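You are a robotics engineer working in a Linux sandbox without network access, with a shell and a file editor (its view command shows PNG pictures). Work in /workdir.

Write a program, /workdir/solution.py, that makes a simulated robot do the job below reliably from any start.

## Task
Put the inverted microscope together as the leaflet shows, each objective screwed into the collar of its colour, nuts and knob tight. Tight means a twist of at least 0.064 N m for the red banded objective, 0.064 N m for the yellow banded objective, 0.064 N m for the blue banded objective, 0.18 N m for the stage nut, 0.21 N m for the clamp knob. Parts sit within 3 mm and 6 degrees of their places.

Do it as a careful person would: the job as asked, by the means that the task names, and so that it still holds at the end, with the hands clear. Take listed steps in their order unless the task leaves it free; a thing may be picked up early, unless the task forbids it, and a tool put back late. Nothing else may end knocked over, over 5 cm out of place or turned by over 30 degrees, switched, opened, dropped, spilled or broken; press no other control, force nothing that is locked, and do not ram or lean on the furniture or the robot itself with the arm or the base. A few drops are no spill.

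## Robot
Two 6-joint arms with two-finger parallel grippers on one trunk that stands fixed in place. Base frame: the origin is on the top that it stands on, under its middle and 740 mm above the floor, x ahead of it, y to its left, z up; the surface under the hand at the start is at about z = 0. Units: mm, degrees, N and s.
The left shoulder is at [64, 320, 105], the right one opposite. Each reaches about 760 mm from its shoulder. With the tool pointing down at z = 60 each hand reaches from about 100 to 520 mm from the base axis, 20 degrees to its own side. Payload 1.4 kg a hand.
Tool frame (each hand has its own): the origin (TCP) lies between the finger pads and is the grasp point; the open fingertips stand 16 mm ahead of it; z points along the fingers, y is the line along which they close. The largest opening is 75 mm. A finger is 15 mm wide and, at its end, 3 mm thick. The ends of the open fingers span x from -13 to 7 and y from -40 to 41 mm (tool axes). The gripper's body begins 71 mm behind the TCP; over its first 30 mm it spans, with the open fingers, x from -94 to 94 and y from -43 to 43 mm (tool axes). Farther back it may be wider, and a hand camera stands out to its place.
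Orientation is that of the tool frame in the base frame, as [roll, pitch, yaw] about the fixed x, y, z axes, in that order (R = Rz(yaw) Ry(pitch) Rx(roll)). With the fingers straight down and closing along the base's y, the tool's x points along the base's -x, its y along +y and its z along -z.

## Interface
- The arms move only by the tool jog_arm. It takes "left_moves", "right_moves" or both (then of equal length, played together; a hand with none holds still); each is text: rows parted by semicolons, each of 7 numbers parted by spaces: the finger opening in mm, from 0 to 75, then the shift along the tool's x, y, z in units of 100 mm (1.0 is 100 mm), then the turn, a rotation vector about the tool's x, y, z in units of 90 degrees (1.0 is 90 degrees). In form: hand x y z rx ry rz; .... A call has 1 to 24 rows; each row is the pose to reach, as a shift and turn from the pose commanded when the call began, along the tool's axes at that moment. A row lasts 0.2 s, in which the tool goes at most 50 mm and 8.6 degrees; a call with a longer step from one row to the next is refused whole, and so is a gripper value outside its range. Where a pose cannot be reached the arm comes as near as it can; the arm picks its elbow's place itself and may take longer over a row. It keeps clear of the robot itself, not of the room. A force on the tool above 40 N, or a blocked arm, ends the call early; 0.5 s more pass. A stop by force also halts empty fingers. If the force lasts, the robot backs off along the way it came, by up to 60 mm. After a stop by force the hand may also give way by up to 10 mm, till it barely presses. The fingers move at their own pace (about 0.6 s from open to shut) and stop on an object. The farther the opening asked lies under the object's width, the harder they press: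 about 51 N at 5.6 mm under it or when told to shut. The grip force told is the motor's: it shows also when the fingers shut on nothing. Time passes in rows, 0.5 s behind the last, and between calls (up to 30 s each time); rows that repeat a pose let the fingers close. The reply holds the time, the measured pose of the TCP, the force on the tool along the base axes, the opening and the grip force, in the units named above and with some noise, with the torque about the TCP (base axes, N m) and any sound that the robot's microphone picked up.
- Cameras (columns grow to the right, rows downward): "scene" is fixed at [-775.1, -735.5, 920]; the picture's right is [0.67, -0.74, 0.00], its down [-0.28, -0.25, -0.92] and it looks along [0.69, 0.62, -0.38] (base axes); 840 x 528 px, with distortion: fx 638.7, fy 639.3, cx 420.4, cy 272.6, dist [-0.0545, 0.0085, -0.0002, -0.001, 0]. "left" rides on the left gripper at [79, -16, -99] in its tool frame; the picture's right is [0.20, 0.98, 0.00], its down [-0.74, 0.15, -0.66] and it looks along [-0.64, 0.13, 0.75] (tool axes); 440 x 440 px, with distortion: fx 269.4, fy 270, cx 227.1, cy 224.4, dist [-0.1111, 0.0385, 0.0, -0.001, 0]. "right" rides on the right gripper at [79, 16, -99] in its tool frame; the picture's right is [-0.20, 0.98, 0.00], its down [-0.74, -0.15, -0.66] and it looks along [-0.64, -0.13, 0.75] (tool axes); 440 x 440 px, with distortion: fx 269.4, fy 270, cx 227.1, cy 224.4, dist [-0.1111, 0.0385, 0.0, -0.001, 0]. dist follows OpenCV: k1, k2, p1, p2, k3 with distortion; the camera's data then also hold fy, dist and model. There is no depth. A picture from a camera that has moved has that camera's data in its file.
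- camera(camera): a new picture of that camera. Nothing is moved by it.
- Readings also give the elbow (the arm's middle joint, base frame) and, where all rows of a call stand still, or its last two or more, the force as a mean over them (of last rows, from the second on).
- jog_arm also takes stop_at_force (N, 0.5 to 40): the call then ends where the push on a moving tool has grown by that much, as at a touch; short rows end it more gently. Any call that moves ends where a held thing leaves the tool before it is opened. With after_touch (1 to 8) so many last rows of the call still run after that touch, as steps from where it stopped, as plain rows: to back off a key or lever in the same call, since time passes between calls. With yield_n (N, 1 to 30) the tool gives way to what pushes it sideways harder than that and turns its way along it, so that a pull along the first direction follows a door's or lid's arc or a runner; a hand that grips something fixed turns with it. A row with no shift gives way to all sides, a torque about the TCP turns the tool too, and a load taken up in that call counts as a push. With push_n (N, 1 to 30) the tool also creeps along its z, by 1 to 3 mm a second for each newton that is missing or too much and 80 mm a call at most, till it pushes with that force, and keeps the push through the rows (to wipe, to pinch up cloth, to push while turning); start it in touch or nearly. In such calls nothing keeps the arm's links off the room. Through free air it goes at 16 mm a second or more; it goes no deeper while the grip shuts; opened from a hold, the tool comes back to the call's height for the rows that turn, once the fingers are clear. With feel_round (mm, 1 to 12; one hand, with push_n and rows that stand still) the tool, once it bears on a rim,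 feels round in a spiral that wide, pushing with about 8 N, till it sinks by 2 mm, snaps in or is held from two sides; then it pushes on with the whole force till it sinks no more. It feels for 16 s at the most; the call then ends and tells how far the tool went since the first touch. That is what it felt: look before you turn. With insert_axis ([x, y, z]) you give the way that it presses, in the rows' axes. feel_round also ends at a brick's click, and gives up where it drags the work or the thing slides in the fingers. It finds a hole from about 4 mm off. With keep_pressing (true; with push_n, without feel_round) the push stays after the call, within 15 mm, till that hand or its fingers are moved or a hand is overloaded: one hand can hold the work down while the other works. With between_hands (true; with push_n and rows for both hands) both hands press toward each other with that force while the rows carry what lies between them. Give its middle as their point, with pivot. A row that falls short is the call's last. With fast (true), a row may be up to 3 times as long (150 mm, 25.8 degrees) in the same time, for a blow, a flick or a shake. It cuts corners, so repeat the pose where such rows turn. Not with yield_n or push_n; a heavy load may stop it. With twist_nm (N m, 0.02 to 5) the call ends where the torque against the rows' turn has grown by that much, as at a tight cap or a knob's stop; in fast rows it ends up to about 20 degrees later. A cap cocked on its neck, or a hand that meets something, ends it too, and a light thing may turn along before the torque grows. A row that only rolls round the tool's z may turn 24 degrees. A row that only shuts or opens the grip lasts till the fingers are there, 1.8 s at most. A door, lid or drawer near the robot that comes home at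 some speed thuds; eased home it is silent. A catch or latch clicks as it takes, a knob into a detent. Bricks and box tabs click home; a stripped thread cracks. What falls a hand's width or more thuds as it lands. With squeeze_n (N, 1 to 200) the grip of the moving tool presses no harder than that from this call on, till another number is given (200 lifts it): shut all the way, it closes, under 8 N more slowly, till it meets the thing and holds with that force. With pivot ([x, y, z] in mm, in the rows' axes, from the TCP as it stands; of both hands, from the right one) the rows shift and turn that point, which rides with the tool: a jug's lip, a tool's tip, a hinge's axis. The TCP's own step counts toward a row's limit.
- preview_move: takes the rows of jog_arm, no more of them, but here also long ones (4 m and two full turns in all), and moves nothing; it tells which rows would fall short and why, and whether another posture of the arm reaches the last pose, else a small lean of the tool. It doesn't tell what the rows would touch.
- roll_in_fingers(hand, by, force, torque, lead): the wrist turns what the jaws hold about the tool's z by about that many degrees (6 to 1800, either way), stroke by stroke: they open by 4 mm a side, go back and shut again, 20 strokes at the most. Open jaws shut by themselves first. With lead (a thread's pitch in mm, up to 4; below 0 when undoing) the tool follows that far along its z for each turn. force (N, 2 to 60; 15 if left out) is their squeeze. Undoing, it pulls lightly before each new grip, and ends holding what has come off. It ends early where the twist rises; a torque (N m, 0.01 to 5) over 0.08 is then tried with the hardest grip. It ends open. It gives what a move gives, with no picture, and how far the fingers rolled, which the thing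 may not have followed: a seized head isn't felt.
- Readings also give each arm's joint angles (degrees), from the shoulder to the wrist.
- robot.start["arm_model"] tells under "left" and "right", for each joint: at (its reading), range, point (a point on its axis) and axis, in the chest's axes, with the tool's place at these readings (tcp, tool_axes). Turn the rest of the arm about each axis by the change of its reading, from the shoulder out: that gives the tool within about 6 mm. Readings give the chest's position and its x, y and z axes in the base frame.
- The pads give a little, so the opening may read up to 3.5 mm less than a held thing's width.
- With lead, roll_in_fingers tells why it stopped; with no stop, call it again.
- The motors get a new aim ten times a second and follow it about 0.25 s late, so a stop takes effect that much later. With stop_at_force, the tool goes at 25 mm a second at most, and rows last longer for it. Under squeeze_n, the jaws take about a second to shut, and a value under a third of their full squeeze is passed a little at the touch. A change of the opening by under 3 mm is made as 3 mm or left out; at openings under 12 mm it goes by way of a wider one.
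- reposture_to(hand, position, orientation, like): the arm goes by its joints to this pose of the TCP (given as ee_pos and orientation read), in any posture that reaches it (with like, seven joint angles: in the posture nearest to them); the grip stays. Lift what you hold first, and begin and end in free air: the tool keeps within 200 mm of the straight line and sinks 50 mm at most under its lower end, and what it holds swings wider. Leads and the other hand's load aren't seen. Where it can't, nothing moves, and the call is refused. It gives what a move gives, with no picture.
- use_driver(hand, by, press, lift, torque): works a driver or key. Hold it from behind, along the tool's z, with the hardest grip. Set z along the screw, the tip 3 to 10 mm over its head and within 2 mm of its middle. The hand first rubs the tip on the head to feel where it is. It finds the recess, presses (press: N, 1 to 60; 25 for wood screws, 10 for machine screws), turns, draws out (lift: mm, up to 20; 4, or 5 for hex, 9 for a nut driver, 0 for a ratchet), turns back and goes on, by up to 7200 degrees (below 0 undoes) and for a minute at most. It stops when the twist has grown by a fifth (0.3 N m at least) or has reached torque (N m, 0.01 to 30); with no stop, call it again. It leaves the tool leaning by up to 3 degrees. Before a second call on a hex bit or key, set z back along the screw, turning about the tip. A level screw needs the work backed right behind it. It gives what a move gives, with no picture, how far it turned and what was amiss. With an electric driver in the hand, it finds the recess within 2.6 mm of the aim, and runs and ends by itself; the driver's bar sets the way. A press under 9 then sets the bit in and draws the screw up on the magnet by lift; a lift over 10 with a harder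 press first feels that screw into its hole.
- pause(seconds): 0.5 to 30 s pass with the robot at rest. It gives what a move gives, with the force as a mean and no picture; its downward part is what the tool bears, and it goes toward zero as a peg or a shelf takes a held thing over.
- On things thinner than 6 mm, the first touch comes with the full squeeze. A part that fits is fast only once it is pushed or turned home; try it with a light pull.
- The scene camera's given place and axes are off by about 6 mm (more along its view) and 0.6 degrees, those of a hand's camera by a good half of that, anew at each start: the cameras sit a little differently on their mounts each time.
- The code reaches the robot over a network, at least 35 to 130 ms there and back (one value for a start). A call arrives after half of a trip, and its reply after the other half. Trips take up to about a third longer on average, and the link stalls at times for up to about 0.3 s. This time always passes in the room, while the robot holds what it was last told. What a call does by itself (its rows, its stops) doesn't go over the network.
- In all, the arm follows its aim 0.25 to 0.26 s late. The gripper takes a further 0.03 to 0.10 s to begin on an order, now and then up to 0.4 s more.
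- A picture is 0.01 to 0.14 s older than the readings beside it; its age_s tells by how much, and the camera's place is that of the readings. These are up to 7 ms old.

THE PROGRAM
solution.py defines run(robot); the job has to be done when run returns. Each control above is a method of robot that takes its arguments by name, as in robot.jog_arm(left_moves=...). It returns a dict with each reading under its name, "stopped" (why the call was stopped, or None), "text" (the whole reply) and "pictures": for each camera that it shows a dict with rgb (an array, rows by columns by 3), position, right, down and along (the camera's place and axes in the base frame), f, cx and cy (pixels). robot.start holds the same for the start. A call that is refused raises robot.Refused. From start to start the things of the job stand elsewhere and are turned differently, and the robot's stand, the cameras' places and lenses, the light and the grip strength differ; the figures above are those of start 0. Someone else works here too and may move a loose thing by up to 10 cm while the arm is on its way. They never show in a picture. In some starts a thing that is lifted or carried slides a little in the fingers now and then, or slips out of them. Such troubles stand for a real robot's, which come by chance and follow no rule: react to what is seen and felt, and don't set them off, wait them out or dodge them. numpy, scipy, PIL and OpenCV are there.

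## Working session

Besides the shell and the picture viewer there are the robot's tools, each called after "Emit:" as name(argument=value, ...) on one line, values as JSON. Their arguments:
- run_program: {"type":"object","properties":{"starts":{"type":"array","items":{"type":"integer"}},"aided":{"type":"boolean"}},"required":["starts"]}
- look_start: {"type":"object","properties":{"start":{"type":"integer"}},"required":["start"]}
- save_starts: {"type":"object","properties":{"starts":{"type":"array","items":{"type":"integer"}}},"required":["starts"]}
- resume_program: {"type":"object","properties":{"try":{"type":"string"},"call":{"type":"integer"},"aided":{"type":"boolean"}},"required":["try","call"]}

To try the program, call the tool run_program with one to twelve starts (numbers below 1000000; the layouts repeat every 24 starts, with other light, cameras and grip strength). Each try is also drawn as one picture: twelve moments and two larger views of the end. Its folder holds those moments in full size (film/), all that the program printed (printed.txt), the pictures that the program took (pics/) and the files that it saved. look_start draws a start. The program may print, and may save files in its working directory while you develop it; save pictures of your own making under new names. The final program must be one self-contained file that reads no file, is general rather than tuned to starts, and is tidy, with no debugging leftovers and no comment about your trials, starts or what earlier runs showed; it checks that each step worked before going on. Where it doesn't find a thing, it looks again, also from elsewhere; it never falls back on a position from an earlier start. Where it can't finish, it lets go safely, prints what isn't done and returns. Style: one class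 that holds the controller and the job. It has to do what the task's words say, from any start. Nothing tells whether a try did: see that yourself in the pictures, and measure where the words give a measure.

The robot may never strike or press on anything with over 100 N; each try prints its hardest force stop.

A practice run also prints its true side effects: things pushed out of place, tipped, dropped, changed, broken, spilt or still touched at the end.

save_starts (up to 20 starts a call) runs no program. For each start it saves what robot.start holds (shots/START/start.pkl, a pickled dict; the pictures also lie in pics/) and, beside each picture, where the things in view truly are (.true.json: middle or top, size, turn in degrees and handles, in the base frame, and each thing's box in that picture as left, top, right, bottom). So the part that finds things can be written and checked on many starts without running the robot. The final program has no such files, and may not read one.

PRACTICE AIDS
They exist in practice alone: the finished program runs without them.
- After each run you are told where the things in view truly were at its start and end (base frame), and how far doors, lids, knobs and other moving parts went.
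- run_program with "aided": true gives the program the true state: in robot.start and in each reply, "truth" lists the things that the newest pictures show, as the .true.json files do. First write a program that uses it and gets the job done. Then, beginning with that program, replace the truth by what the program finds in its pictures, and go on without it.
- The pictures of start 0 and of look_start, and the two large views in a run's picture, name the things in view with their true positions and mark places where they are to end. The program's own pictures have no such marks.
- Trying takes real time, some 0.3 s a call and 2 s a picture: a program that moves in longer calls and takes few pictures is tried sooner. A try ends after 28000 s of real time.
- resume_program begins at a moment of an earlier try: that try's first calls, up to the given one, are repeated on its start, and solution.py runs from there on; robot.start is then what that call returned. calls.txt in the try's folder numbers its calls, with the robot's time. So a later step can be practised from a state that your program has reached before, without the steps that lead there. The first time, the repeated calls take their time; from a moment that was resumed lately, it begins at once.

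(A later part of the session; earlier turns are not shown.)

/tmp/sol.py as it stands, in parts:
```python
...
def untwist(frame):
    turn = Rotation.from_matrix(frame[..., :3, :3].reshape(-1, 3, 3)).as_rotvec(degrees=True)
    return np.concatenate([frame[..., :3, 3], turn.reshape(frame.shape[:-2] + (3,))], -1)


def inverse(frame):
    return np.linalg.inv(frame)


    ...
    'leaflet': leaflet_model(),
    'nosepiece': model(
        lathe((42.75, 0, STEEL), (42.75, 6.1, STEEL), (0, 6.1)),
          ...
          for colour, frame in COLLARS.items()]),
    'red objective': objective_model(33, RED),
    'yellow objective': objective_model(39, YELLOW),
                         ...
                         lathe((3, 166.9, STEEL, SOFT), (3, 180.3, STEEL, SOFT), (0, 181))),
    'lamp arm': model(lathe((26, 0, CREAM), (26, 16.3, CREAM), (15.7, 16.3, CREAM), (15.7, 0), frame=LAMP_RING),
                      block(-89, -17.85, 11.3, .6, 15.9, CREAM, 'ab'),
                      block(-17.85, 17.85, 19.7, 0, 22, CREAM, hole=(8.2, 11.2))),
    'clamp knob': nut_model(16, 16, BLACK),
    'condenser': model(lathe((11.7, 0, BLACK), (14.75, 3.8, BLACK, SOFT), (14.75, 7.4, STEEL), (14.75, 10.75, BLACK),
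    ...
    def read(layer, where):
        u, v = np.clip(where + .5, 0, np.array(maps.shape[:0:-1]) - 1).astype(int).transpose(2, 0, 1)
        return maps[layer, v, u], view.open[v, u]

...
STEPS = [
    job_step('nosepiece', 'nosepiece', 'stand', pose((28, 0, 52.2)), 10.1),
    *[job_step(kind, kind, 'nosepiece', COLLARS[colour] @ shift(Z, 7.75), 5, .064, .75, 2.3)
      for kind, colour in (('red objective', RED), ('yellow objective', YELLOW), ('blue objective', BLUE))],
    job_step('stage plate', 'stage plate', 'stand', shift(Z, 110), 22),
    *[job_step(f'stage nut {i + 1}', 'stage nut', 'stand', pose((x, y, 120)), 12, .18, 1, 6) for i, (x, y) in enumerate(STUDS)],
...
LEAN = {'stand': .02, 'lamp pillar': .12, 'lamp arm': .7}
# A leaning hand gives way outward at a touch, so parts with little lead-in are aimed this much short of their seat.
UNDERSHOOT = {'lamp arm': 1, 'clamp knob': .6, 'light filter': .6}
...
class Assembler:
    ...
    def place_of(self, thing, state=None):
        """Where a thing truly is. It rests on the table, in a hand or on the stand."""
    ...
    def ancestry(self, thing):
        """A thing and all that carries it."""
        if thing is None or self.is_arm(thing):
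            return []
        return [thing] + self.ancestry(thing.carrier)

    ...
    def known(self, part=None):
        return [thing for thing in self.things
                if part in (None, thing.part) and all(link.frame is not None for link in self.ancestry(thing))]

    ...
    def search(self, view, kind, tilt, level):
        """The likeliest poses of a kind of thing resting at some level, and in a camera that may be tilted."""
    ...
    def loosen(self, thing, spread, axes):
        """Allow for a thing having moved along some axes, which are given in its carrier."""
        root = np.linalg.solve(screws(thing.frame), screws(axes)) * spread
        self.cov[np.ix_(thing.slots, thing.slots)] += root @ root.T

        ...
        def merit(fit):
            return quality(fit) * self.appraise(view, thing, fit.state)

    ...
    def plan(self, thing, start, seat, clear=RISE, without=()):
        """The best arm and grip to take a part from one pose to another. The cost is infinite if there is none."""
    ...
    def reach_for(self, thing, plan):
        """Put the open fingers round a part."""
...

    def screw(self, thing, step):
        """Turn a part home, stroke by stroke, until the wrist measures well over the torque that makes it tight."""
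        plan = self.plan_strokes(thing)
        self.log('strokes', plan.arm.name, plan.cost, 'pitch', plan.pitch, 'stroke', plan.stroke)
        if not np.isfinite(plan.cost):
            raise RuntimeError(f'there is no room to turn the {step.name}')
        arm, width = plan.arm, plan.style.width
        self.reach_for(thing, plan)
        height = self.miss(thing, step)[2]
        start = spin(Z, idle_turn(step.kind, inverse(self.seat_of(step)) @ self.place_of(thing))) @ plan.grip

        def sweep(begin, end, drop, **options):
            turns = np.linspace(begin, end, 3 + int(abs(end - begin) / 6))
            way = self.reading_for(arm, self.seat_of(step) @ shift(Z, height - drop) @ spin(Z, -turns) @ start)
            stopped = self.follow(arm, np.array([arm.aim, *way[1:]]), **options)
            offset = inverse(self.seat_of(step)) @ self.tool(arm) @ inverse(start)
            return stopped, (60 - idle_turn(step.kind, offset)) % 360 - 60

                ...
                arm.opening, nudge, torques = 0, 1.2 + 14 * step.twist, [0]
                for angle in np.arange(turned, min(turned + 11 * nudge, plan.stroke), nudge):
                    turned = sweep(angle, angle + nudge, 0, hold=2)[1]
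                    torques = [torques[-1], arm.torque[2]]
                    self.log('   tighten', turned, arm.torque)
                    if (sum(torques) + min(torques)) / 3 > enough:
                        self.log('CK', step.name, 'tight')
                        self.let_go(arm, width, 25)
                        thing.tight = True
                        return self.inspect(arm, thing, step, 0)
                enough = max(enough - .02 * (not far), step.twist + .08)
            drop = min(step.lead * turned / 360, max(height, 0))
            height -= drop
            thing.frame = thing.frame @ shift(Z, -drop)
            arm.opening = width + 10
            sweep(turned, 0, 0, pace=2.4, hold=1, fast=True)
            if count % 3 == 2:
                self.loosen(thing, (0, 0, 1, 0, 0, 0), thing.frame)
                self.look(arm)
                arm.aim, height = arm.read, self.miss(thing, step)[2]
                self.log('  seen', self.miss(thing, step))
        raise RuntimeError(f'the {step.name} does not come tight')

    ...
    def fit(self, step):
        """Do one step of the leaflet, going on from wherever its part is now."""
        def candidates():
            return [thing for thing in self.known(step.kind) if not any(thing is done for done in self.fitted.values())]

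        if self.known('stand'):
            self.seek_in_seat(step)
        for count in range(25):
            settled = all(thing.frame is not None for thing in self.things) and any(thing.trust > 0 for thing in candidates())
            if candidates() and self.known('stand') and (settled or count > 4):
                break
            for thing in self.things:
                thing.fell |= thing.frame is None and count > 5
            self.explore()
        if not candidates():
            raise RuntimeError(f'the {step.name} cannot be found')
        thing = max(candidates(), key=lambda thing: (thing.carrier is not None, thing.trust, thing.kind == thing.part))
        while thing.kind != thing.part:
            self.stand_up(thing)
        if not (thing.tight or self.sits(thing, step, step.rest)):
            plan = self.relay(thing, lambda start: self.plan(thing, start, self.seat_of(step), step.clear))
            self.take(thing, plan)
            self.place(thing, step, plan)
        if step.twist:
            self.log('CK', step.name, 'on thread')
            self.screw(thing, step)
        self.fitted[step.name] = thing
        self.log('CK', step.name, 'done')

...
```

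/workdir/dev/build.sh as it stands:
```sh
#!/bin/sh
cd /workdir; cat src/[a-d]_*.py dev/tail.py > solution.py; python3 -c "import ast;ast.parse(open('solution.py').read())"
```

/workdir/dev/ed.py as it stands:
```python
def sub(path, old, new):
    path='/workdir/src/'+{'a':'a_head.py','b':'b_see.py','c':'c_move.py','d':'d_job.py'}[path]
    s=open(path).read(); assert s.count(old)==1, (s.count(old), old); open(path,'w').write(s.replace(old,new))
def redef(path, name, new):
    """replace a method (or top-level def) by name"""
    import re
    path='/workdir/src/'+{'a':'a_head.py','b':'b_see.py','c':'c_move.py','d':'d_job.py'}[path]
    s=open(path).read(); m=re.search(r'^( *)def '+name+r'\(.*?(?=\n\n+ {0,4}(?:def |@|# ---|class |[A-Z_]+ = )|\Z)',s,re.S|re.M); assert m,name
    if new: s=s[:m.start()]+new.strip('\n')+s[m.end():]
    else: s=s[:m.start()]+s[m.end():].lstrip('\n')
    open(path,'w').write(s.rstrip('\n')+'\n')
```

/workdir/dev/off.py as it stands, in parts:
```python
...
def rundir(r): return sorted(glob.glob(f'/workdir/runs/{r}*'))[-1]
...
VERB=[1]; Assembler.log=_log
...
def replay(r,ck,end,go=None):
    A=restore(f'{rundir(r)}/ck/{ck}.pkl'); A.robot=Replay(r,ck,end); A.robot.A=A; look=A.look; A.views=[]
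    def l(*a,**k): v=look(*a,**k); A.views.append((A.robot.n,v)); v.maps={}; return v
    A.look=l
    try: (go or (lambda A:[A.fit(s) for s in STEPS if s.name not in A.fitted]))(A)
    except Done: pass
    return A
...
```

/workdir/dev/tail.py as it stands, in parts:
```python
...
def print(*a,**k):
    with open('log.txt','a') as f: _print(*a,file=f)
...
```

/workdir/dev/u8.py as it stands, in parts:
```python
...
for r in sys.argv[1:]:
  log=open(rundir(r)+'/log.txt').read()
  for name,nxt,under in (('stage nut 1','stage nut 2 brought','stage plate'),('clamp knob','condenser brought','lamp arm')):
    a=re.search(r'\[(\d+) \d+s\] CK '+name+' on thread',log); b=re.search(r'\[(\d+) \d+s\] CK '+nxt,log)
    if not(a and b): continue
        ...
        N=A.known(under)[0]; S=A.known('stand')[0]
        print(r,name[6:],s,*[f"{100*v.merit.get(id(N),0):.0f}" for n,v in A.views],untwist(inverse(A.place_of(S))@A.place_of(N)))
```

```bash
cd /workdir/dev; cat > /tmp/e3.py <<'EOF'
from ed import *
sub('b','''# A leaning hand gives way''','''# How far the parts that screws bear on may shift and turn in their seats between two pictures.
SEAT_PLAY = {'nosepiece': (.2, .2, 0, .1, .1, 1.2), 'stage plate': (.25, .25, .1, .05, .05, .2),
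             'lamp pillar': (.1, .1, 0, .1, .1, .3), 'lamp arm': (.15, .15, .2, .4, .4, .4)}
# A leaning hand gives way''')
sub('d','''    def screw(self, thing, step):''','''    def allow_play(self):
        """Allow for the part that a screw bears on, and those under it, having been dragged along."""
        bearer = [thing for thing in self.fitted.values() if thing.kind in SEAT_PLAY][-1]
        for link in self.ancestry(bearer)[:-1]:
            self.loosen(link, SEAT_PLAY[link.kind], link.frame)

    def screw(self, thing, step):''')
sub('d','''        arm, width = plan.arm, plan.style.width
        self.reach_for(thing, plan)
''','''        arm, width = plan.arm, plan.style.width
        self.allow_play()
        self.reach_for(thing, plan)
''')
sub('d','''                        thing.tight = True
''','''                        self.allow_play()
                        thing.tight = True
''')
sub('d','''                self.loosen(thing, (0, 0, 1, 0, 0, 0), thing.frame)
''','''                self.loosen(thing, (0, 0, 1, 0, 0, 0), thing.frame)
                self.allow_play()
''')
EOF
PYTHONPATH=. python3 /tmp/e3.py
cat > u9.py <<'EOF'
from off import *
VERB[0]=0
import re
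for r in sys.argv[1:]:
  log=open(rundir(r)+'/log.txt').read()
  for name,nxt,under in (('red objective','yellow objective brought','nosepiece'),('clamp knob','condenser brought','lamp arm')):
    a=re.search(r'\[(\d+) \d+s\] CK '+name+' on thread',log); b=re.search(r'\[(\d+) \d+s\] CK '+nxt,log)
    if not(a and b): continue
    def go(A):
        step=[x for x in STEPS if x.name==name][0]; th=[t for t in A.known(step.kind) if t.carrier is not None][0]
        A.screw(th,step); A.fitted[name]=th; A.fit(STEPS[STEPS.index(step)+1])
    try: A=replay(r,int(a.group(1)),int(b.group(1))+2,go)
    except Exception as e: print(r,name,repr(e)); continue
    N=A.known(under)[0]; S=A.known('stand')[0]
    print(r,name[:3],*[f"{100*v.merit.get(id(N),0):.0f}" for n,v in A.views],untwist(inverse(A.place_of(S))@A.place_of(N)))
EOF
export OMP_NUM_THREADS=1 OPENBLAS_NUM_THREADS=1; (ulimit -v 2500000; timeout 250 python3 -u u9.py 040_start24 040_start27 040_start30 040_start32 040_start34 040_start38 2>&1 | tail -20)
```

```text
040_start24 red 71 69 68 0 0 0 0 70 70 [27.99  0.21 51.64  0.24  0.14 -2.35]
040_start24 cla 66 76 79 75 69 71 72 65 68 68 69 0 0 0 0 66 70 [112.13  -0.28 195.18  -0.07  -0.58  -0.39]
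040_start27 red 76 76 73 0 0 0 0 76 75 [28.11  0.1  51.68  0.25  0.16 -2.45]
040_start27 cla 70 70 72 68 68 69 67 68 66 65 71 69 71 0 0 0 0 68 71 [112.3   -0.09 195.05  -0.25  -0.3   -0.41]
040_start30 red 72 70 70 0 0 0 0 68 69 [28.13  0.2  51.72  0.29  0.11 -2.27]
040_start30 cla 70 66 69 68 69 71 72 69 71 70 69 72 72 73 73 75 75 0 0 0 0 77 76 [112.18  -0.17 194.89   0.06  -0.45  -0.24]
040_start32 red objective RuntimeError('the fingers missed the yellow objective')
040_start32 cla 66 75 72 74 70 74 71 70 73 72 74 72 73 0 0 0 0 68 65 [111.98   0.15 194.94  -0.01  -0.33  -0.12]
040_start34 red 73 71 70 0 0 0 0 70 69 [28.09  0.14 51.71  0.27  0.1  -2.36]
040_start34 cla 67 78 77 77 77 76 74 75 72 73 67 0 0 0 0 69 73 [112.24  -0.11 195.11   0.1   -0.42  -0.54]
040_start38 red 71 70 70 0 0 0 0 70 67 [28.12  0.14 51.64  0.16  0.09 -2.47]
040_start38 clamp knob RuntimeError('the clamp knob does not come tight')
```

```bash
cd /workdir; sh dev/build.sh; rm -rf src_044; cp -r src src_044; ls dev/script.py 2>/dev/null
```

```text
(no output)
```

Emit:
run_program(starts=[49,55,52,57,60,50,29,35,37,39,40,41])

```text
start 49: the program ran to its end; ended at 1813 s after 862 calls; force stops 0; side effects: none; picture: runs/044_start49/film.png
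truly, at the start (base frame, mm): microscope stand middle [336.0, 305.0, 66.0], turned -79.0 degrees; nosepiece middle [139.0, 532.0, 13.0], turned -116.0 degrees; stage plate middle [223.0, 2.0, 5.0], turned -76.0 degrees; dish ring middle [330.0, 556.0, 9.0], turned -88.0 degrees; culture dish middle [313.0, -176.0, 7.0], turned -77.0 degrees; lamp pillar middle [368.0, -62.0, 91.0], turned -91.0 degrees; lamp arm middle [450.0, -73.0, 11.0], turned -84.0 degrees; condenser middle [445.0, 525.0, 24.0], turned -90.0 degrees; light filter middle [93.0, -78.0, 7.0], turned -92.0 degrees; lamp housing middle [447.0, 596.0, 25.0], turned -104.0 degrees; eyepiece middle [234.0, 592.0, 27.0], turned -98.0 degrees; eyecup middle [303.0, 633.0, 10.0], turned -117.0 degrees; eyepiece middle [535.0, 581.0, 27.0], turned -86.0 degrees; eyecup middle [386.0, 727.0, 10.0], turned -119.0 degrees; red banded objective middle [250.0, 499.0, 17.0], turned -114.0 degrees; yellow banded objective middle [150.0, 633.0, 20.0], turned -118.0 degrees
truly, at the end (base frame, mm): microscope stand middle [336.0, 305.0, 66.0], turned -79.0 degrees; nosepiece middle [343.0, 269.0, 65.0], turned -81.0 degrees; stage plate middle [337.0, 296.0, 115.0], turned -79.0 degrees; dish ring middle [338.0, 295.0, 122.0], turned -128.0 degrees; culture dish middle [339.0, 296.0, 132.0], turned -22.0 degrees; lamp pillar middle [359.0, 186.0, 141.0], turned -79.0 degrees; lamp arm middle [348.0, 246.0, 206.0], turned -79.0 degrees; condenser middle [338.0, 297.0, 198.0], turned -95.0 degrees; lamp housing middle [338.0, 297.0, 235.0], turned -139.0 degrees; eyepiece middle [279.0, 429.0, 126.0], turned -96.0 degrees; eyecup middle [339.0, 453.0, 150.0], turned -107.0 degrees; eyepiece middle [341.0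, 441.0, 126.0], turned -52.0 degrees; eyecup middle [277.0, 440.0, 150.0], turned -114.0 degrees; yellow banded objective middle [369.0, 259.0, 80.0], turned 161.0 degrees; blue banded objective middle [321.0, 251.0, 83.0], turned -174.0 degrees; stage nut middle [290.0, 218.0, 127.0], turned -80.0 degrees
real time 3627 cpu 246

start 55: the program ran to its end; ended at 1144 s after 465 calls; force stops 0; side effects: none; picture: runs/044_start55/film.png
truly, at the start (base frame, mm): microscope stand middle [252.0, 293.0, 66.0], turned -83.0 degrees; nosepiece middle [233.0, 533.0, 13.0], turned -69.0 degrees; stage plate middle [229.0, 3.0, 5.0], turned -90.0 degrees; dish ring middle [366.0, 531.0, 9.0], turned -75.0 degrees; culture dish middle [291.0, -140.0, 7.0], turned -119.0 degrees; lamp pillar middle [385.0, -33.0, 91.0], turned -81.0 degrees; lamp arm middle [470.0, -64.0, 11.0], turned -99.0 degrees; condenser middle [422.0, 436.0, 24.0], turned -73.0 degrees; light filter middle [160.0, -150.0, 7.0], turned -78.0 degrees; lamp housing middle [482.0, 572.0, 25.0], turned -97.0 degrees; eyepiece middle [260.0, 627.0, 27.0], turned -89.0 degrees; eyecup middle [319.0, 645.0, 10.0], turned -74.0 degrees; eyepiece middle [556.0, 631.0, 27.0], turned -98.0 degrees; eyecup middle [317.0, 713.0, 10.0], turned -75.0 degrees; red banded objective middle [144.0, 502.0, 17.0], turned -92.0 degrees; yellow banded objective middle [141.0, 566.0, 20.0], turned -58.0 degrees
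truly, at the end (base frame, mm): microscope stand middle [252.0, 293.0, 66.0], turned -83.0 degrees; nosepiece middle [256.0, 257.0, 65.0], turned -83.0 degrees; stage plate middle [229.0, 3.0, 5.0], turned -90.0 degrees; dish ring middle [366.0, 531.0, 9.0], turned -75.0 degrees; culture dish middle [291.0, -140.0, 7.0], turned -119.0 degrees; lamp pillar middle [385.0, -33.0, 91.0], turned -81.0 degrees; lamp arm middle [470.0, -64.0, 11.0], turned -99.0 degrees; condenser middle [422.0, 436.0, 24.0], turned -73.0 degrees; light filter middle [160.0, -150.0, 7.0], turned -78.0 degrees; lamp housing middle [482.0, 572.0, 25.0], turned -97.0 degrees; eyepiece middle [260.0, 627.0, 27.0], turned -89.0 degrees; eyecup middle [319.0, 645.0, 10.0], turned -74.0 degrees; eyepiece middle [556.0, 631.0, 27.0], turned -98.0 degrees; eyecup middle [317.0, 713.0, 10.0], turned -75.0 degrees; yellow banded objective middle [141.0, 566.0, 20.0], turned -58.0 degrees; blue banded objective middle [130.0, 628.0, 23.0], turned -110.0 degrees
real time 1728 cpu 374

start 52: the program ran to its end; ended at 1929 s after 953 calls; force stops 0; side effects: none; picture: runs/044_start52/film.png
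truly, at the start (base frame, mm): microscope stand middle [240.0, 286.0, 66.0], turned -91.0 degrees; nosepiece middle [261.0, 547.0, 13.0], turned -90.0 degrees; stage plate middle [274.0, 3.0, 5.0], turned -96.0 degrees; dish ring middle [407.0, 516.0, 9.0], turned -98.0 degrees; culture dish middle [255.0, -149.0, 7.0], turned -75.0 degrees; lamp pillar middle [349.0, -171.0, 91.0], turned -102.0 degrees; lamp arm middle [528.0, -51.0, 11.0], turned -117.0 degrees; condenser middle [376.0, 440.0, 24.0], turned -85.0 degrees; light filter middle [112.0, -85.0, 7.0], turned -91.0 degrees; lamp housing middle [498.0, 554.0, 25.0], turned -80.0 degrees; eyepiece middle [309.0, 628.0, 27.0], turned -93.0 degrees; eyecup middle [388.0, 628.0, 10.0], turned -92.0 degrees; eyepiece middle [568.0, 615.0, 27.0], turned -100.0 degrees; eyecup middle [476.0, 649.0, 10.0], turned -61.0 degrees; red banded objective middle [263.0, 629.0, 17.0], turned -82.0 degrees; yellow banded objective middle [161.0, 550.0, 20.0], turned -102.0 degrees
truly, at the end (base frame, mm): microscope stand middle [240.0, 286.0, 66.0], turned -91.0 degrees; nosepiece middle [240.0, 249.0, 65.0], turned -94.0 degrees; stage plate middle [241.0, 276.0, 115.0], turned -91.0 degrees; dish ring middle [241.0, 276.0, 122.0], turned -123.0 degrees; culture dish middle [241.0, 276.0, 132.0], turned -9.0 degrees; lamp pillar middle [238.0, 165.0, 141.0], turned -91.0 degrees; lamp arm middle [239.0, 226.0, 206.0], turned -92.0 degrees; condenser middle [241.0, 278.0, 198.0], turned -169.0 degrees; lamp housing middle [242.0, 278.0, 235.0], turned -113.0 degrees; eyepiece middle [212.0, 419.0, 126.0], turned -16.0 degrees; eyecup middle [276.0, 429.0, 150.0], turned -81.0 degrees; eyepiece middle [276.0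, 418.0, 126.0], turned -81.0 degrees; eyecup middle [213.0, 431.0, 150.0], turned -44.0 degrees; blue banded objective middle [214.0, 237.0, 83.0], turned -160.0 degrees; stage nut middle [177.0, 211.0, 127.0], turned 176.0 degrees; clamp knob middle [238.0, 166.0, 225.0], turned 125.0 degrees
real time 3769 cpu 259

start 57: the program ran to its end; ended at 1827 s after 893 calls; force stops 0; side effects: none; picture: runs/044_start57/film.png
truly, at the start (base frame, mm): microscope stand middle [265.0, 272.0, 66.0], turned -95.0 degrees; nosepiece middle [212.0, 536.0, 13.0], turned -74.0 degrees; stage plate middle [287.0, -4.0, 5.0], turned -95.0 degrees; dish ring middle [369.0, 525.0, 9.0], turned -78.0 degrees; culture dish middle [332.0, -128.0, 7.0], turned -69.0 degrees; lamp pillar middle [340.0, -182.0, 91.0], turned -84.0 degrees; lamp arm middle [467.0, -80.0, 11.0], turned -73.0 degrees; condenser middle [449.0, 513.0, 24.0], turned -92.0 degrees; light filter middle [172.0, -84.0, 7.0], turned -91.0 degrees; lamp housing middle [456.0, 584.0, 25.0], turned -109.0 degrees; eyepiece middle [296.0, 640.0, 27.0], turned -101.0 degrees; eyecup middle [384.0, 627.0, 10.0], turned -101.0 degrees; eyepiece middle [547.0, 612.0, 27.0], turned -92.0 degrees; eyecup middle [411.0, 698.0, 10.0], turned -99.0 degrees; red banded objective middle [111.0, 593.0, 17.0], turned -58.0 degrees; yellow banded objective middle [246.0, 686.0, 20.0], turned -127.0 degrees
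truly, at the end (base frame, mm): microscope stand middle [265.0, 272.0, 66.0], turned -95.0 degrees; nosepiece middle [261.0, 236.0, 65.0], turned -97.0 degrees; stage plate middle [264.0, 264.0, 115.0], turned -95.0 degrees; dish ring middle [264.0, 264.0, 122.0], turned -104.0 degrees; culture dish middle [265.0, 264.0, 132.0], turned -18.0 degrees; lamp pillar middle [254.0, 152.0, 141.0], turned 85.0 degrees; lamp arm middle [260.0, 212.0, 206.0], turned -95.0 degrees; condenser middle [265.0, 264.0, 198.0], turned -118.0 degrees; lamp housing middle [265.0, 265.0, 235.0], turned -149.0 degrees; eyepiece middle [309.0, 402.0, 126.0], turned -116.0 degrees; eyecup middle [310.0, 413.0, 150.0], turned -110.0 degrees; eyepiece middle [245.0, 408.0, 126.0], turned -67.0 degrees; eyecup middle [246.0, 419.0, 150.0], turned -88.0 degrees; yellow banded objective middle [284.0, 219.0, 80.0], turned 144.0 degrees; blue banded objective middle [236.0, 225.0, 83.0], turned -135.0 degrees; stage nut middle [196.0, 202.0, 127.0], turned -176.0 degrees
real time 3730 cpu 255

start 60: the program ran to its end; ended at 1748 s after 841 calls; force stops 0; side effects: none; picture: runs/044_start60/film.png
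truly, at the start (base frame, mm): microscope stand middle [282.0, 298.0, 66.0], turned -81.0 degrees; nosepiece middle [258.0, 532.0, 13.0], turned -89.0 degrees; stage plate middle [235.0, 22.0, 5.0], turned -102.0 degrees; dish ring middle [358.0, 506.0, 9.0], turned -86.0 degrees; culture dish middle [350.0, -174.0, 7.0], turned -92.0 degrees; lamp pillar middle [372.0, -61.0, 91.0], turned -75.0 degrees; lamp arm middle [442.0, -53.0, 11.0], turned -92.0 degrees; condenser middle [434.0, 474.0, 24.0], turned -95.0 degrees; light filter middle [172.0, -172.0, 7.0], turned -78.0 degrees; lamp housing middle [488.0, 575.0, 25.0], turned -75.0 degrees; eyepiece middle [322.0, 626.0, 27.0], turned -82.0 degrees; eyepiece middle [498.0, 703.0, 27.0], turned -86.0 degrees; eyecup middle [419.0, 732.0, 10.0], turned -96.0 degrees; red banded objective middle [227.0, 614.0, 17.0], turned -94.0 degrees; yellow banded objective middle [225.0, 670.0, 20.0], turned -84.0 degrees; blue banded objective middle [94.0, 619.0, 23.0], turned -72.0 degrees
truly, at the end (base frame, mm): microscope stand middle [282.0, 298.0, 66.0], turned -81.0 degrees; nosepiece middle [288.0, 262.0, 65.0], turned -83.0 degrees; stage plate middle [283.0, 289.0, 115.0], turned -81.0 degrees; dish ring middle [284.0, 289.0, 122.0], turned -94.0 degrees; culture dish middle [283.0, 289.0, 132.0], turned -36.0 degrees; lamp pillar middle [301.0, 179.0, 141.0], turned -81.0 degrees; lamp arm middle [292.0, 239.0, 206.0], turned -81.0 degrees; condenser middle [284.0, 290.0, 198.0], turned -170.0 degrees; lamp housing middle [284.0, 290.0, 235.0], turned -119.0 degrees; eyepiece middle [229.0, 424.0, 126.0], turned -56.0 degrees; eyecup middle [227.0, 436.0, 150.0], turned -45.0 degrees; eyepiece middle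 [292.0, 434.0, 126.0], turned -81.0 degrees; eyecup middle [290.0, 446.0, 150.0], turned -95.0 degrees; stage nut middle [233.0, 213.0, 127.0], turned -74.0 degrees; clamp knob middle [301.0, 179.0, 225.0], turned 175.0 degrees; tube cap middle [311.0, -675.0, 227.0], turned 25.0 degrees
real time 3413 cpu 248

start 50: the program ran to its end; ended at 1630 s after 784 calls; force stops 0; side effects: none; picture: runs/044_start50/film.png
truly, at the start (base frame, mm): microscope stand middle [308.0, 295.0, 66.0], turned -74.0 degrees; nosepiece middle [220.0, 548.0, 13.0], turned -81.0 degrees; stage plate middle [211.0, 1.0, 5.0], turned -75.0 degrees; culture dish middle [205.0, -155.0, 7.0], turned -83.0 degrees; lamp pillar middle [380.0, -172.0, 91.0], turned -114.0 degrees; lamp arm middle [457.0, -85.0, 11.0], turned -100.0 degrees; condenser middle [442.0, 538.0, 24.0], turned -110.0 degrees; light filter middle [341.0, -39.0, 7.0], turned -109.0 degrees; lamp housing middle [494.0, 618.0, 25.0], turned -119.0 degrees; eyepiece middle [322.0, 606.0, 27.0], turned -129.0 degrees; eyepiece middle [461.0, 693.0, 27.0], turned -99.0 degrees; eyecup middle [349.0, 680.0, 10.0], turned -115.0 degrees; red banded objective middle [273.0, 658.0, 17.0], turned -84.0 degrees; yellow banded objective middle [270.0, 699.0, 20.0], turned -100.0 degrees; blue banded objective middle [136.0, 570.0, 23.0], turned -57.0 degrees; stage nut middle [335.0, 33.0, 7.0], turned -87.0 degrees
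truly, at the end (base frame, mm): microscope stand middle [308.0, 295.0, 66.0], turned -74.0 degrees; nosepiece middle [318.0, 260.0, 65.0], turned -76.0 degrees; stage plate middle [310.0, 286.0, 115.0], turned -74.0 degrees; dish ring middle [310.0, 286.0, 122.0], turned 142.0 degrees; culture dish middle [310.0, 285.0, 132.0], turned -11.0 degrees; lamp pillar middle [341.0, 179.0, 141.0], turned -74.0 degrees; lamp arm middle [325.0, 237.0, 206.0], turned -75.0 degrees; condenser middle [312.0, 287.0, 198.0], turned -125.0 degrees; lamp housing middle [312.0, 287.0, 235.0], turned -149.0 degrees; eyepiece middle [241.0, 414.0, 126.0], turned -124.0 degrees; eyecup middle [300.0, 443.0, 150.0], turned -77.0 degrees; eyepiece middle [303.0, 431.0, 126.0], turned -88.0 degrees; eyecup middle [238.0, 425.0, 150.0], turned -105.0 degrees; blue banded objective middle [298.0, 240.0, 83.0], turned -132.0 degrees; stage nut middle [269.0, 205.0, 127.0], turned -86.0 degrees; stage nut middle [352.0, 368.0, 127.0], turned -46.0 degrees
real time 3283 cpu 232

start 29: the program ran to its end; ended at 1715 s after 834 calls; force stops 1, the hardest at 40 N; side effects: none; picture: runs/044_start29/film.png
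truly, at the start (base frame, mm): microscope stand middle [289.0, 298.0, 66.0], turned -89.0 degrees; stage plate middle [243.0, 13.0, 5.0], turned -107.0 degrees; dish ring middle [358.0, 494.0, 9.0], turned -90.0 degrees; culture dish middle [382.0, -69.0, 7.0], turned -112.0 degrees; lamp pillar middle [378.0, -155.0, 91.0], turned -100.0 degrees; lamp arm middle [462.0, -52.0, 11.0], turned -93.0 degrees; condenser middle [433.0, 519.0, 24.0], turned -122.0 degrees; light filter middle [227.0, -132.0, 7.0], turned -74.0 degrees; lamp housing middle [495.0, 603.0, 25.0], turned -86.0 degrees; eyepiece middle [301.0, 633.0, 27.0], turned -97.0 degrees; eyepiece middle [553.0, 666.0, 27.0], turned -100.0 degrees; eyecup middle [360.0, 733.0, 10.0], turned -102.0 degrees; red banded objective middle [106.0, 626.0, 17.0], turned -86.0 degrees; yellow banded objective middle [232.0, 670.0, 20.0], turned -113.0 degrees; blue banded objective middle [189.0, 674.0, 23.0], turned -82.0 degrees; stage nut middle [397.0, 71.0, 7.0], turned -71.0 degrees
truly, at the end (base frame, mm): microscope stand middle [289.0, 298.0, 66.0], turned -89.0 degrees; nosepiece middle [289.0, 261.0, 65.0], turned -91.0 degrees; stage plate middle [289.0, 288.0, 115.0], turned -89.0 degrees; dish ring middle [289.0, 288.0, 122.0], turned 164.0 degrees; culture dish middle [290.0, 288.0, 132.0], turned -55.0 degrees; lamp pillar middle [291.0, 177.0, 141.0], turned -89.0 degrees; lamp arm middle [290.0, 238.0, 206.0], turned -89.0 degrees; condenser middle [290.0, 290.0, 198.0], turned -125.0 degrees; lamp housing middle [290.0, 290.0, 235.0], turned -125.0 degrees; eyepiece middle [319.0, 431.0, 126.0], turned -95.0 degrees; eyecup middle [319.0, 443.0, 150.0], turned -63.0 degrees; eyepiece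 middle [255.0, 430.0, 126.0], turned -84.0 degrees; eyecup middle [255.0, 442.0, 150.0], turned -104.0 degrees; yellow banded objective middle [313.0, 247.0, 80.0], turned -164.0 degrees; blue banded objective middle [265.0, 248.0, 83.0], turned -168.0 degrees; stage nut middle [228.0, 221.0, 127.0], turned -98.0 degrees
real time 3492 cpu 239

start 35: the program ran to its end; ended at 1773 s after 861 calls; force stops 0; side effects: none; picture: runs/044_start35/film.png
truly, at the start (base frame, mm): microscope stand middle [245.0, 291.0, 66.0], turned -88.0 degrees; nosepiece middle [258.0, 519.0, 13.0], turned -94.0 degrees; stage plate middle [236.0, 10.0, 5.0], turned -73.0 degrees; dish ring middle [352.0, 549.0, 9.0], turned -84.0 degrees; culture dish middle [304.0, -129.0, 7.0], turned -111.0 degrees; lamp pillar middle [374.0, -154.0, 91.0], turned -103.0 degrees; lamp arm middle [477.0, -77.0, 11.0], turned -84.0 degrees; condenser middle [486.0, 529.0, 24.0], turned -93.0 degrees; light filter middle [180.0, -131.0, 7.0], turned -69.0 degrees; lamp housing middle [466.0, 603.0, 25.0], turned -63.0 degrees; eyepiece middle [264.0, 610.0, 27.0], turned -94.0 degrees; eyecup middle [372.0, 639.0, 10.0], turned -79.0 degrees; eyepiece middle [439.0, 679.0, 27.0], turned -80.0 degrees; eyecup middle [349.0, 714.0, 10.0], turned -95.0 degrees; red banded objective middle [211.0, 621.0, 17.0], turned -112.0 degrees; yellow banded objective middle [151.0, 541.0, 20.0], turned -128.0 degrees
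truly, at the end (base frame, mm): microscope stand middle [244.0, 291.0, 66.0], turned -88.0 degrees; nosepiece middle [245.0, 255.0, 65.0], turned -91.0 degrees; stage plate middle [245.0, 283.0, 115.0], turned -88.0 degrees; dish ring middle [245.0, 283.0, 122.0], turned -127.0 degrees; culture dish middle [245.0, 284.0, 132.0], turned -48.0 degrees; lamp pillar middle [248.0, 171.0, 141.0], turned -88.0 degrees; lamp arm middle [246.0, 231.0, 206.0], turned -89.0 degrees; lamp housing middle [245.0, 284.0, 235.0], turned -97.0 degrees; eyepiece middle [209.0, 423.0, 126.0], turned -87.0 degrees; eyecup middle [272.0, 436.0, 150.0], turned -69.0 degrees; eyepiece middle [273.0, 425.0, 126.0], turned -83.0 degrees; eyecup middle [208.0, 435.0, 150.0], turned -93.0 degrees; stage nut middle [185.0, 213.0, 127.0], turned -138.0 degrees; clamp knob middle [248.0, 171.0, 225.0], turned -164.0 degrees; tube cap middle [272.0, -679.0, 227.0], turned -22.0 degrees; tube cap middle [311.0, -675.0, 227.0], turned 25.0 degrees
real time 3604 cpu 248

start 37: the program ran to its end; ended at 1788 s after 836 calls; force stops 0; side effects: none; picture: runs/044_start37/film.png
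truly, at the start (base frame, mm): microscope stand middle [327.0, 278.0, 66.0], turned -89.0 degrees; nosepiece middle [217.0, 551.0, 13.0], turned -94.0 degrees; stage plate middle [281.0, 27.0, 5.0], turned -92.0 degrees; culture dish middle [419.0, -133.0, 7.0], turned -102.0 degrees; lamp pillar middle [350.0, -112.0, 91.0], turned -91.0 degrees; lamp arm middle [531.0, -50.0, 11.0], turned -61.0 degrees; condenser middle [459.0, 437.0, 24.0], turned -97.0 degrees; light filter middle [144.0, -10.0, 7.0], turned -115.0 degrees; lamp housing middle [506.0, 594.0, 25.0], turned -62.0 degrees; eyepiece middle [242.0, 631.0, 27.0], turned -82.0 degrees; eyecup middle [482.0, 519.0, 10.0], turned -91.0 degrees; eyepiece middle [456.0, 680.0, 27.0], turned -121.0 degrees; eyecup middle [311.0, 580.0, 10.0], turned -119.0 degrees; red banded objective middle [188.0, 654.0, 17.0], turned -88.0 degrees; yellow banded objective middle [249.0, 680.0, 20.0], turned -58.0 degrees; blue banded objective middle [115.0, 578.0, 23.0], turned -126.0 degrees
truly, at the end (base frame, mm): microscope stand middle [327.0, 278.0, 66.0], turned -89.0 degrees; nosepiece middle [328.0, 242.0, 65.0], turned -91.0 degrees; stage plate middle [327.0, 269.0, 115.0], turned -89.0 degrees; dish ring middle [328.0, 269.0, 122.0], turned -97.0 degrees; culture dish middle [328.0, 268.0, 132.0], turned -15.0 degrees; lamp pillar middle [330.0, 158.0, 141.0], turned -89.0 degrees; lamp arm middle [329.0, 218.0, 206.0], turned -89.0 degrees; condenser middle [328.0, 270.0, 198.0], turned -79.0 degrees; lamp housing middle [328.0, 271.0, 235.0], turned -98.0 degrees; eyepiece middle [293.0, 410.0, 126.0], turned -97.0 degrees; eyecup middle [293.0, 422.0, 150.0], turned -44.0 degrees; eyepiece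 middle [356.0, 412.0, 126.0], turned -124.0 degrees; eyecup middle [356.0, 423.0, 150.0], turned -113.0 degrees; yellow banded objective middle [352.0, 227.0, 80.0], turned -129.0 degrees; stage nut middle [267.0, 201.0, 127.0], turned 177.0 degrees; clamp knob middle [330.0, 158.0, 225.0], turned 173.0 degrees
real time 3560 cpu 261

start 39: the program ran to its end; ended at 1896 s after 944 calls; force stops 0; side effects: none; picture: runs/044_start39/film.png
truly, at the start (base frame, mm): microscope stand middle [341.0, 306.0, 66.0], turned -86.0 degrees; nosepiece middle [150.0, 446.0, 13.0], turned -58.0 degrees; stage plate middle [197.0, 48.0, 5.0], turned -90.0 degrees; dish ring middle [362.0, 513.0, 9.0], turned -95.0 degrees; culture dish middle [227.0, -137.0, 7.0], turned -89.0 degrees; lamp pillar middle [309.0, -79.0, 91.0], turned -86.0 degrees; lamp arm middle [495.0, -61.0, 11.0], turned -108.0 degrees; condenser middle [431.0, 501.0, 24.0], turned -84.0 degrees; light filter middle [162.0, -168.0, 7.0], turned -87.0 degrees; lamp housing middle [516.0, 582.0, 25.0], turned -122.0 degrees; eyepiece middle [449.0, 637.0, 27.0], turned -94.0 degrees; eyecup middle [283.0, 515.0, 10.0], turned -71.0 degrees; eyepiece middle [544.0, 681.0, 27.0], turned -124.0 degrees; red banded objective middle [174.0, 617.0, 17.0], turned -118.0 degrees; yellow banded objective middle [261.0, 624.0, 20.0], turned -52.0 degrees; blue banded objective middle [130.0, 563.0, 23.0], turned -92.0 degrees
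truly, at the end (base frame, mm): microscope stand middle [341.0, 306.0, 66.0], turned -86.0 degrees; nosepiece middle [344.0, 269.0, 65.0], turned -88.0 degrees; stage plate middle [343.0, 296.0, 115.0], turned -86.0 degrees; dish ring middle [343.0, 296.0, 122.0], turned -71.0 degrees; culture dish middle [343.0, 295.0, 132.0], turned -11.0 degrees; lamp pillar middle [351.0, 185.0, 141.0], turned -86.0 degrees; lamp arm middle [346.0, 246.0, 206.0], turned -86.0 degrees; lamp housing middle [343.0, 298.0, 235.0], turned -154.0 degrees; eyepiece middle [364.0, 441.0, 126.0], turned -78.0 degrees; eyecup middle [363.0, 452.0, 150.0], turned -53.0 degrees; eyepiece middle [300.0, 436.0, 126.0], turned -102.0 degrees; eyecup middle [299.0, 447.0, 150.0], turned -83.0 degrees; stage nut middle [399.0, 369.0, 127.0], turned -130.0 degrees; stage nut middle [285.0, 225.0, 127.0], turned -125.0 degrees; clamp knob middle [351.0, 186.0, 225.0], turned -147.0 degrees; tube cap middle [311.0, -675.0, 227.0], turned 25.0 degrees
real time 3829 cpu 265

start 40: the program ran to its end; ended at 1853 s after 884 calls; force stops 0; side effects: none; picture: runs/044_start40/film.png
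truly, at the start (base frame, mm): microscope stand middle [302.0, 311.0, 66.0], turned -90.0 degrees; nosepiece middle [137.0, 475.0, 13.0], turned -89.0 degrees; stage plate middle [175.0, 61.0, 5.0], turned -94.0 degrees; dish ring middle [369.0, 530.0, 9.0], turned -81.0 degrees; culture dish middle [289.0, -86.0, 7.0], turned -118.0 degrees; lamp pillar middle [352.0, -116.0, 91.0], turned -60.0 degrees; lamp arm middle [424.0, -101.0, 11.0], turned -96.0 degrees; condenser middle [440.0, 470.0, 24.0], turned -94.0 degrees; light filter middle [205.0, -146.0, 7.0], turned -77.0 degrees; lamp housing middle [446.0, 599.0, 25.0], turned -78.0 degrees; eyepiece middle [234.0, 583.0, 27.0], turned -100.0 degrees; eyecup middle [351.0, 623.0, 10.0], turned -108.0 degrees; eyepiece middle [523.0, 597.0, 27.0], turned -120.0 degrees; eyecup middle [507.0, 666.0, 10.0], turned -88.0 degrees; red banded objective middle [186.0, 592.0, 17.0], turned -75.0 degrees; yellow banded objective middle [290.0, 545.0, 20.0], turned -54.0 degrees
truly, at the end (base frame, mm): microscope stand middle [301.0, 311.0, 66.0], turned -90.0 degrees; nosepiece middle [302.0, 275.0, 65.0], turned -92.0 degrees; stage plate middle [301.0, 302.0, 115.0], turned -90.0 degrees; dish ring middle [302.0, 302.0, 122.0], turned -94.0 degrees; culture dish middle [302.0, 302.0, 132.0], turned -66.0 degrees; lamp pillar middle [302.0, 191.0, 141.0], turned -90.0 degrees; lamp arm middle [302.0, 251.0, 206.0], turned -90.0 degrees; condenser middle [302.0, 303.0, 198.0], turned -63.0 degrees; lamp housing middle [301.0, 304.0, 235.0], turned -115.0 degrees; eyepiece middle [269.0, 444.0, 126.0], turned -98.0 degrees; eyecup middle [333.0, 456.0, 150.0], turned -99.0 degrees; eyepiece middle [333.0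, 444.0, 126.0], turned -101.0 degrees; eyecup middle [269.0, 456.0, 150.0], turned -72.0 degrees; yellow banded objective middle [326.0, 260.0, 80.0], turned -112.0 degrees; blue banded objective middle [277.0, 261.0, 83.0], turned 175.0 degrees; stage nut middle [240.0, 235.0, 127.0], turned -83.0 degrees
real time 3677 cpu 262

start 41: the program ran to its end; ended at 1774 s after 823 calls; force stops 0; side effects: none; picture: runs/044_start41/film.png
truly, at the start (base frame, mm): microscope stand middle [249.0, 286.0, 66.0], turned -85.0 degrees; nosepiece middle [221.0, 546.0, 13.0], turned -75.0 degrees; stage plate middle [159.0, -11.0, 5.0], turned -92.0 degrees; dish ring middle [332.0, 516.0, 9.0], turned -102.0 degrees; culture dish middle [242.0, -173.0, 7.0], turned -127.0 degrees; lamp pillar middle [369.0, -135.0, 91.0], turned -64.0 degrees; lamp arm middle [502.0, -58.0, 11.0], turned -72.0 degrees; condenser middle [450.0, 462.0, 24.0], turned -89.0 degrees; light filter middle [294.0, -71.0, 7.0], turned -118.0 degrees; lamp housing middle [496.0, 547.0, 25.0], turned -84.0 degrees; eyepiece middle [427.0, 535.0, 27.0], turned -91.0 degrees; eyecup middle [419.0, 599.0, 10.0], turned -73.0 degrees; eyepiece middle [514.0, 611.0, 27.0], turned -113.0 degrees; eyecup middle [355.0, 710.0, 10.0], turned -111.0 degrees; red banded objective middle [103.0, 595.0, 17.0], turned -76.0 degrees; yellow banded objective middle [273.0, 684.0, 20.0], turned -79.0 degrees
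truly, at the end (base frame, mm): microscope stand middle [249.0, 286.0, 66.0], turned -85.0 degrees; nosepiece middle [252.0, 249.0, 65.0], turned -87.0 degrees; stage plate middle [249.0, 278.0, 115.0], turned -85.0 degrees; dish ring middle [249.0, 277.0, 122.0], turned -128.0 degrees; culture dish middle [249.0, 277.0, 132.0], turned -63.0 degrees; lamp pillar middle [260.0, 166.0, 141.0], turned -85.0 degrees; lamp arm middle [255.0, 226.0, 206.0], turned -85.0 degrees; eyepiece middle [206.0, 415.0, 126.0], turned -57.0 degrees; eyecup middle [269.0, 433.0, 150.0], turned -54.0 degrees; eyepiece middle [270.0, 421.0, 126.0], turned -73.0 degrees; eyecup middle [205.0, 427.0, 150.0], turned -103.0 degrees; tube cap middle [311.0, -675.0, 227.0], turned 25.0 degrees; tube cap middle [272.0, -679.0, 227.0], turned -22.0 degrees; centrifuge tube middle [311.0, -675.0, 168.0], turned 25.0 degrees; tube cap middle [232.0, -684.0, 227.0], turned -6.0 degrees; centrifuge tube middle [272.0, -679.0, 168.0], turned -22.0 degrees
real time 3597 cpu 232
```

```bash
cd /workdir; for s in 49 55 52 57 60 50 29 35 37 39 40 41; do echo "== $s"; grep -E "CK TROUBLE|Not done|put together|forget|turned lamp|TEXT.*force" runs/044_start$s/log.txt | cut -c1-150 | head -14; done
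```

```text
== 49
[23 82s] forget culture dish
[31 102s] forget clamp knob
The microscope is put together.
== 55
[13 34s] forget dish ring
[32 112s] forget clamp knob
[84 232s] forget red objective
[84 232s] CK TROUBLE a part slipped out of the fingers
[143 388s] CK TROUBLE the red objective cannot be found
[198 513s] CK TROUBLE the red objective cannot be found
[250 631s] CK TROUBLE the red objective cannot be found
[304 753s] CK TROUBLE the red objective cannot be found
[346 849s] turned lamp pillar 0.37 0.61
[356 875s] CK TROUBLE the red objective cannot be found
[408 997s] CK TROUBLE the red objective cannot be found
[412 1007s] turned lamp pillar 0.51 0.79
[462 1135s] CK TROUBLE the red objective cannot be found
Not done: red objective, yellow objective, blue objective, stage plate, stage nut 1, stage nut 2, dish ring, culture dish, lamp pillar, lamp arm, clam
== 52
[22 76s] forget clamp knob
[29 98s] forget culture dish
[788 1637s] forget eyepiece
[788 1637s] CK TROUBLE a part slipped out of the fingers
[826 1705s] forget eyepiece on its side
[826 1705s] CK TROUBLE a part slipped out of the fingers
The microscope is put together.
== 57
The microscope is put together.
== 60
[19 69s] forget dish ring
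[19 69s] forget light filter
[56 165s] forget nosepiece
[56 165s] CK TROUBLE a part slipped out of the fingers
[199 479s] forget blue objective
[199 479s] CK TROUBLE a part slipped out of the fingers
The microscope is put together.
== 50
[15 50s] forget dish ring
[30 106s] forget clamp knob
[71 196s] forget eyepiece
The microscope is put together.
== 29
[13 38s] forget lamp pillar
[49 129s] forget red objective
[49 129s] CK TROUBLE the red objective is not where it was
   [537] TEXT ['stopped in row 17 (left hand): the force on the tool passed its limit at 40 N (the readings are from after the']
The microscope is put together.
== 35
[11 28s] forget stage nut
[19 72s] forget dish ring
[30 104s] forget lamp pillar
The microscope is put together.
== 37
[11 29s] forget stage plate
[31 106s] forget clamp knob
[801 1728s] forget eyecup
[801 1728s] CK TROUBLE a part slipped out of the fingers
The microscope is put together.
== 39
[38 119s] forget clamp knob
[137 338s] forget yellow objective
[137 338s] CK TROUBLE a part slipped out of the fingers
[602 1277s] forget lamp arm
[602 1277s] CK TROUBLE the lamp arm is not where it was
The microscope is put together.
== 40
[19 67s] turned lamp pillar 0.69 0.82
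[317 738s] forget stage nut
[317 738s] CK TROUBLE the stage nut is not where it was
The microscope is put together.
== 41
   [205] TEXT ['stopped in row 7 (left hand): the force on the tool changed by as much as was asked; the commanded pose now li']
[205 519s] CK TROUBLE the fingers met something beside the stage plate
[210 525s] forget stage plate
[210 525s] CK TROUBLE the stage plate is not where it was
[215 533s] turned lamp pillar 0.65 0.75
[324 781s] turned lamp pillar 0.67 0.74
The microscope is put together.
```

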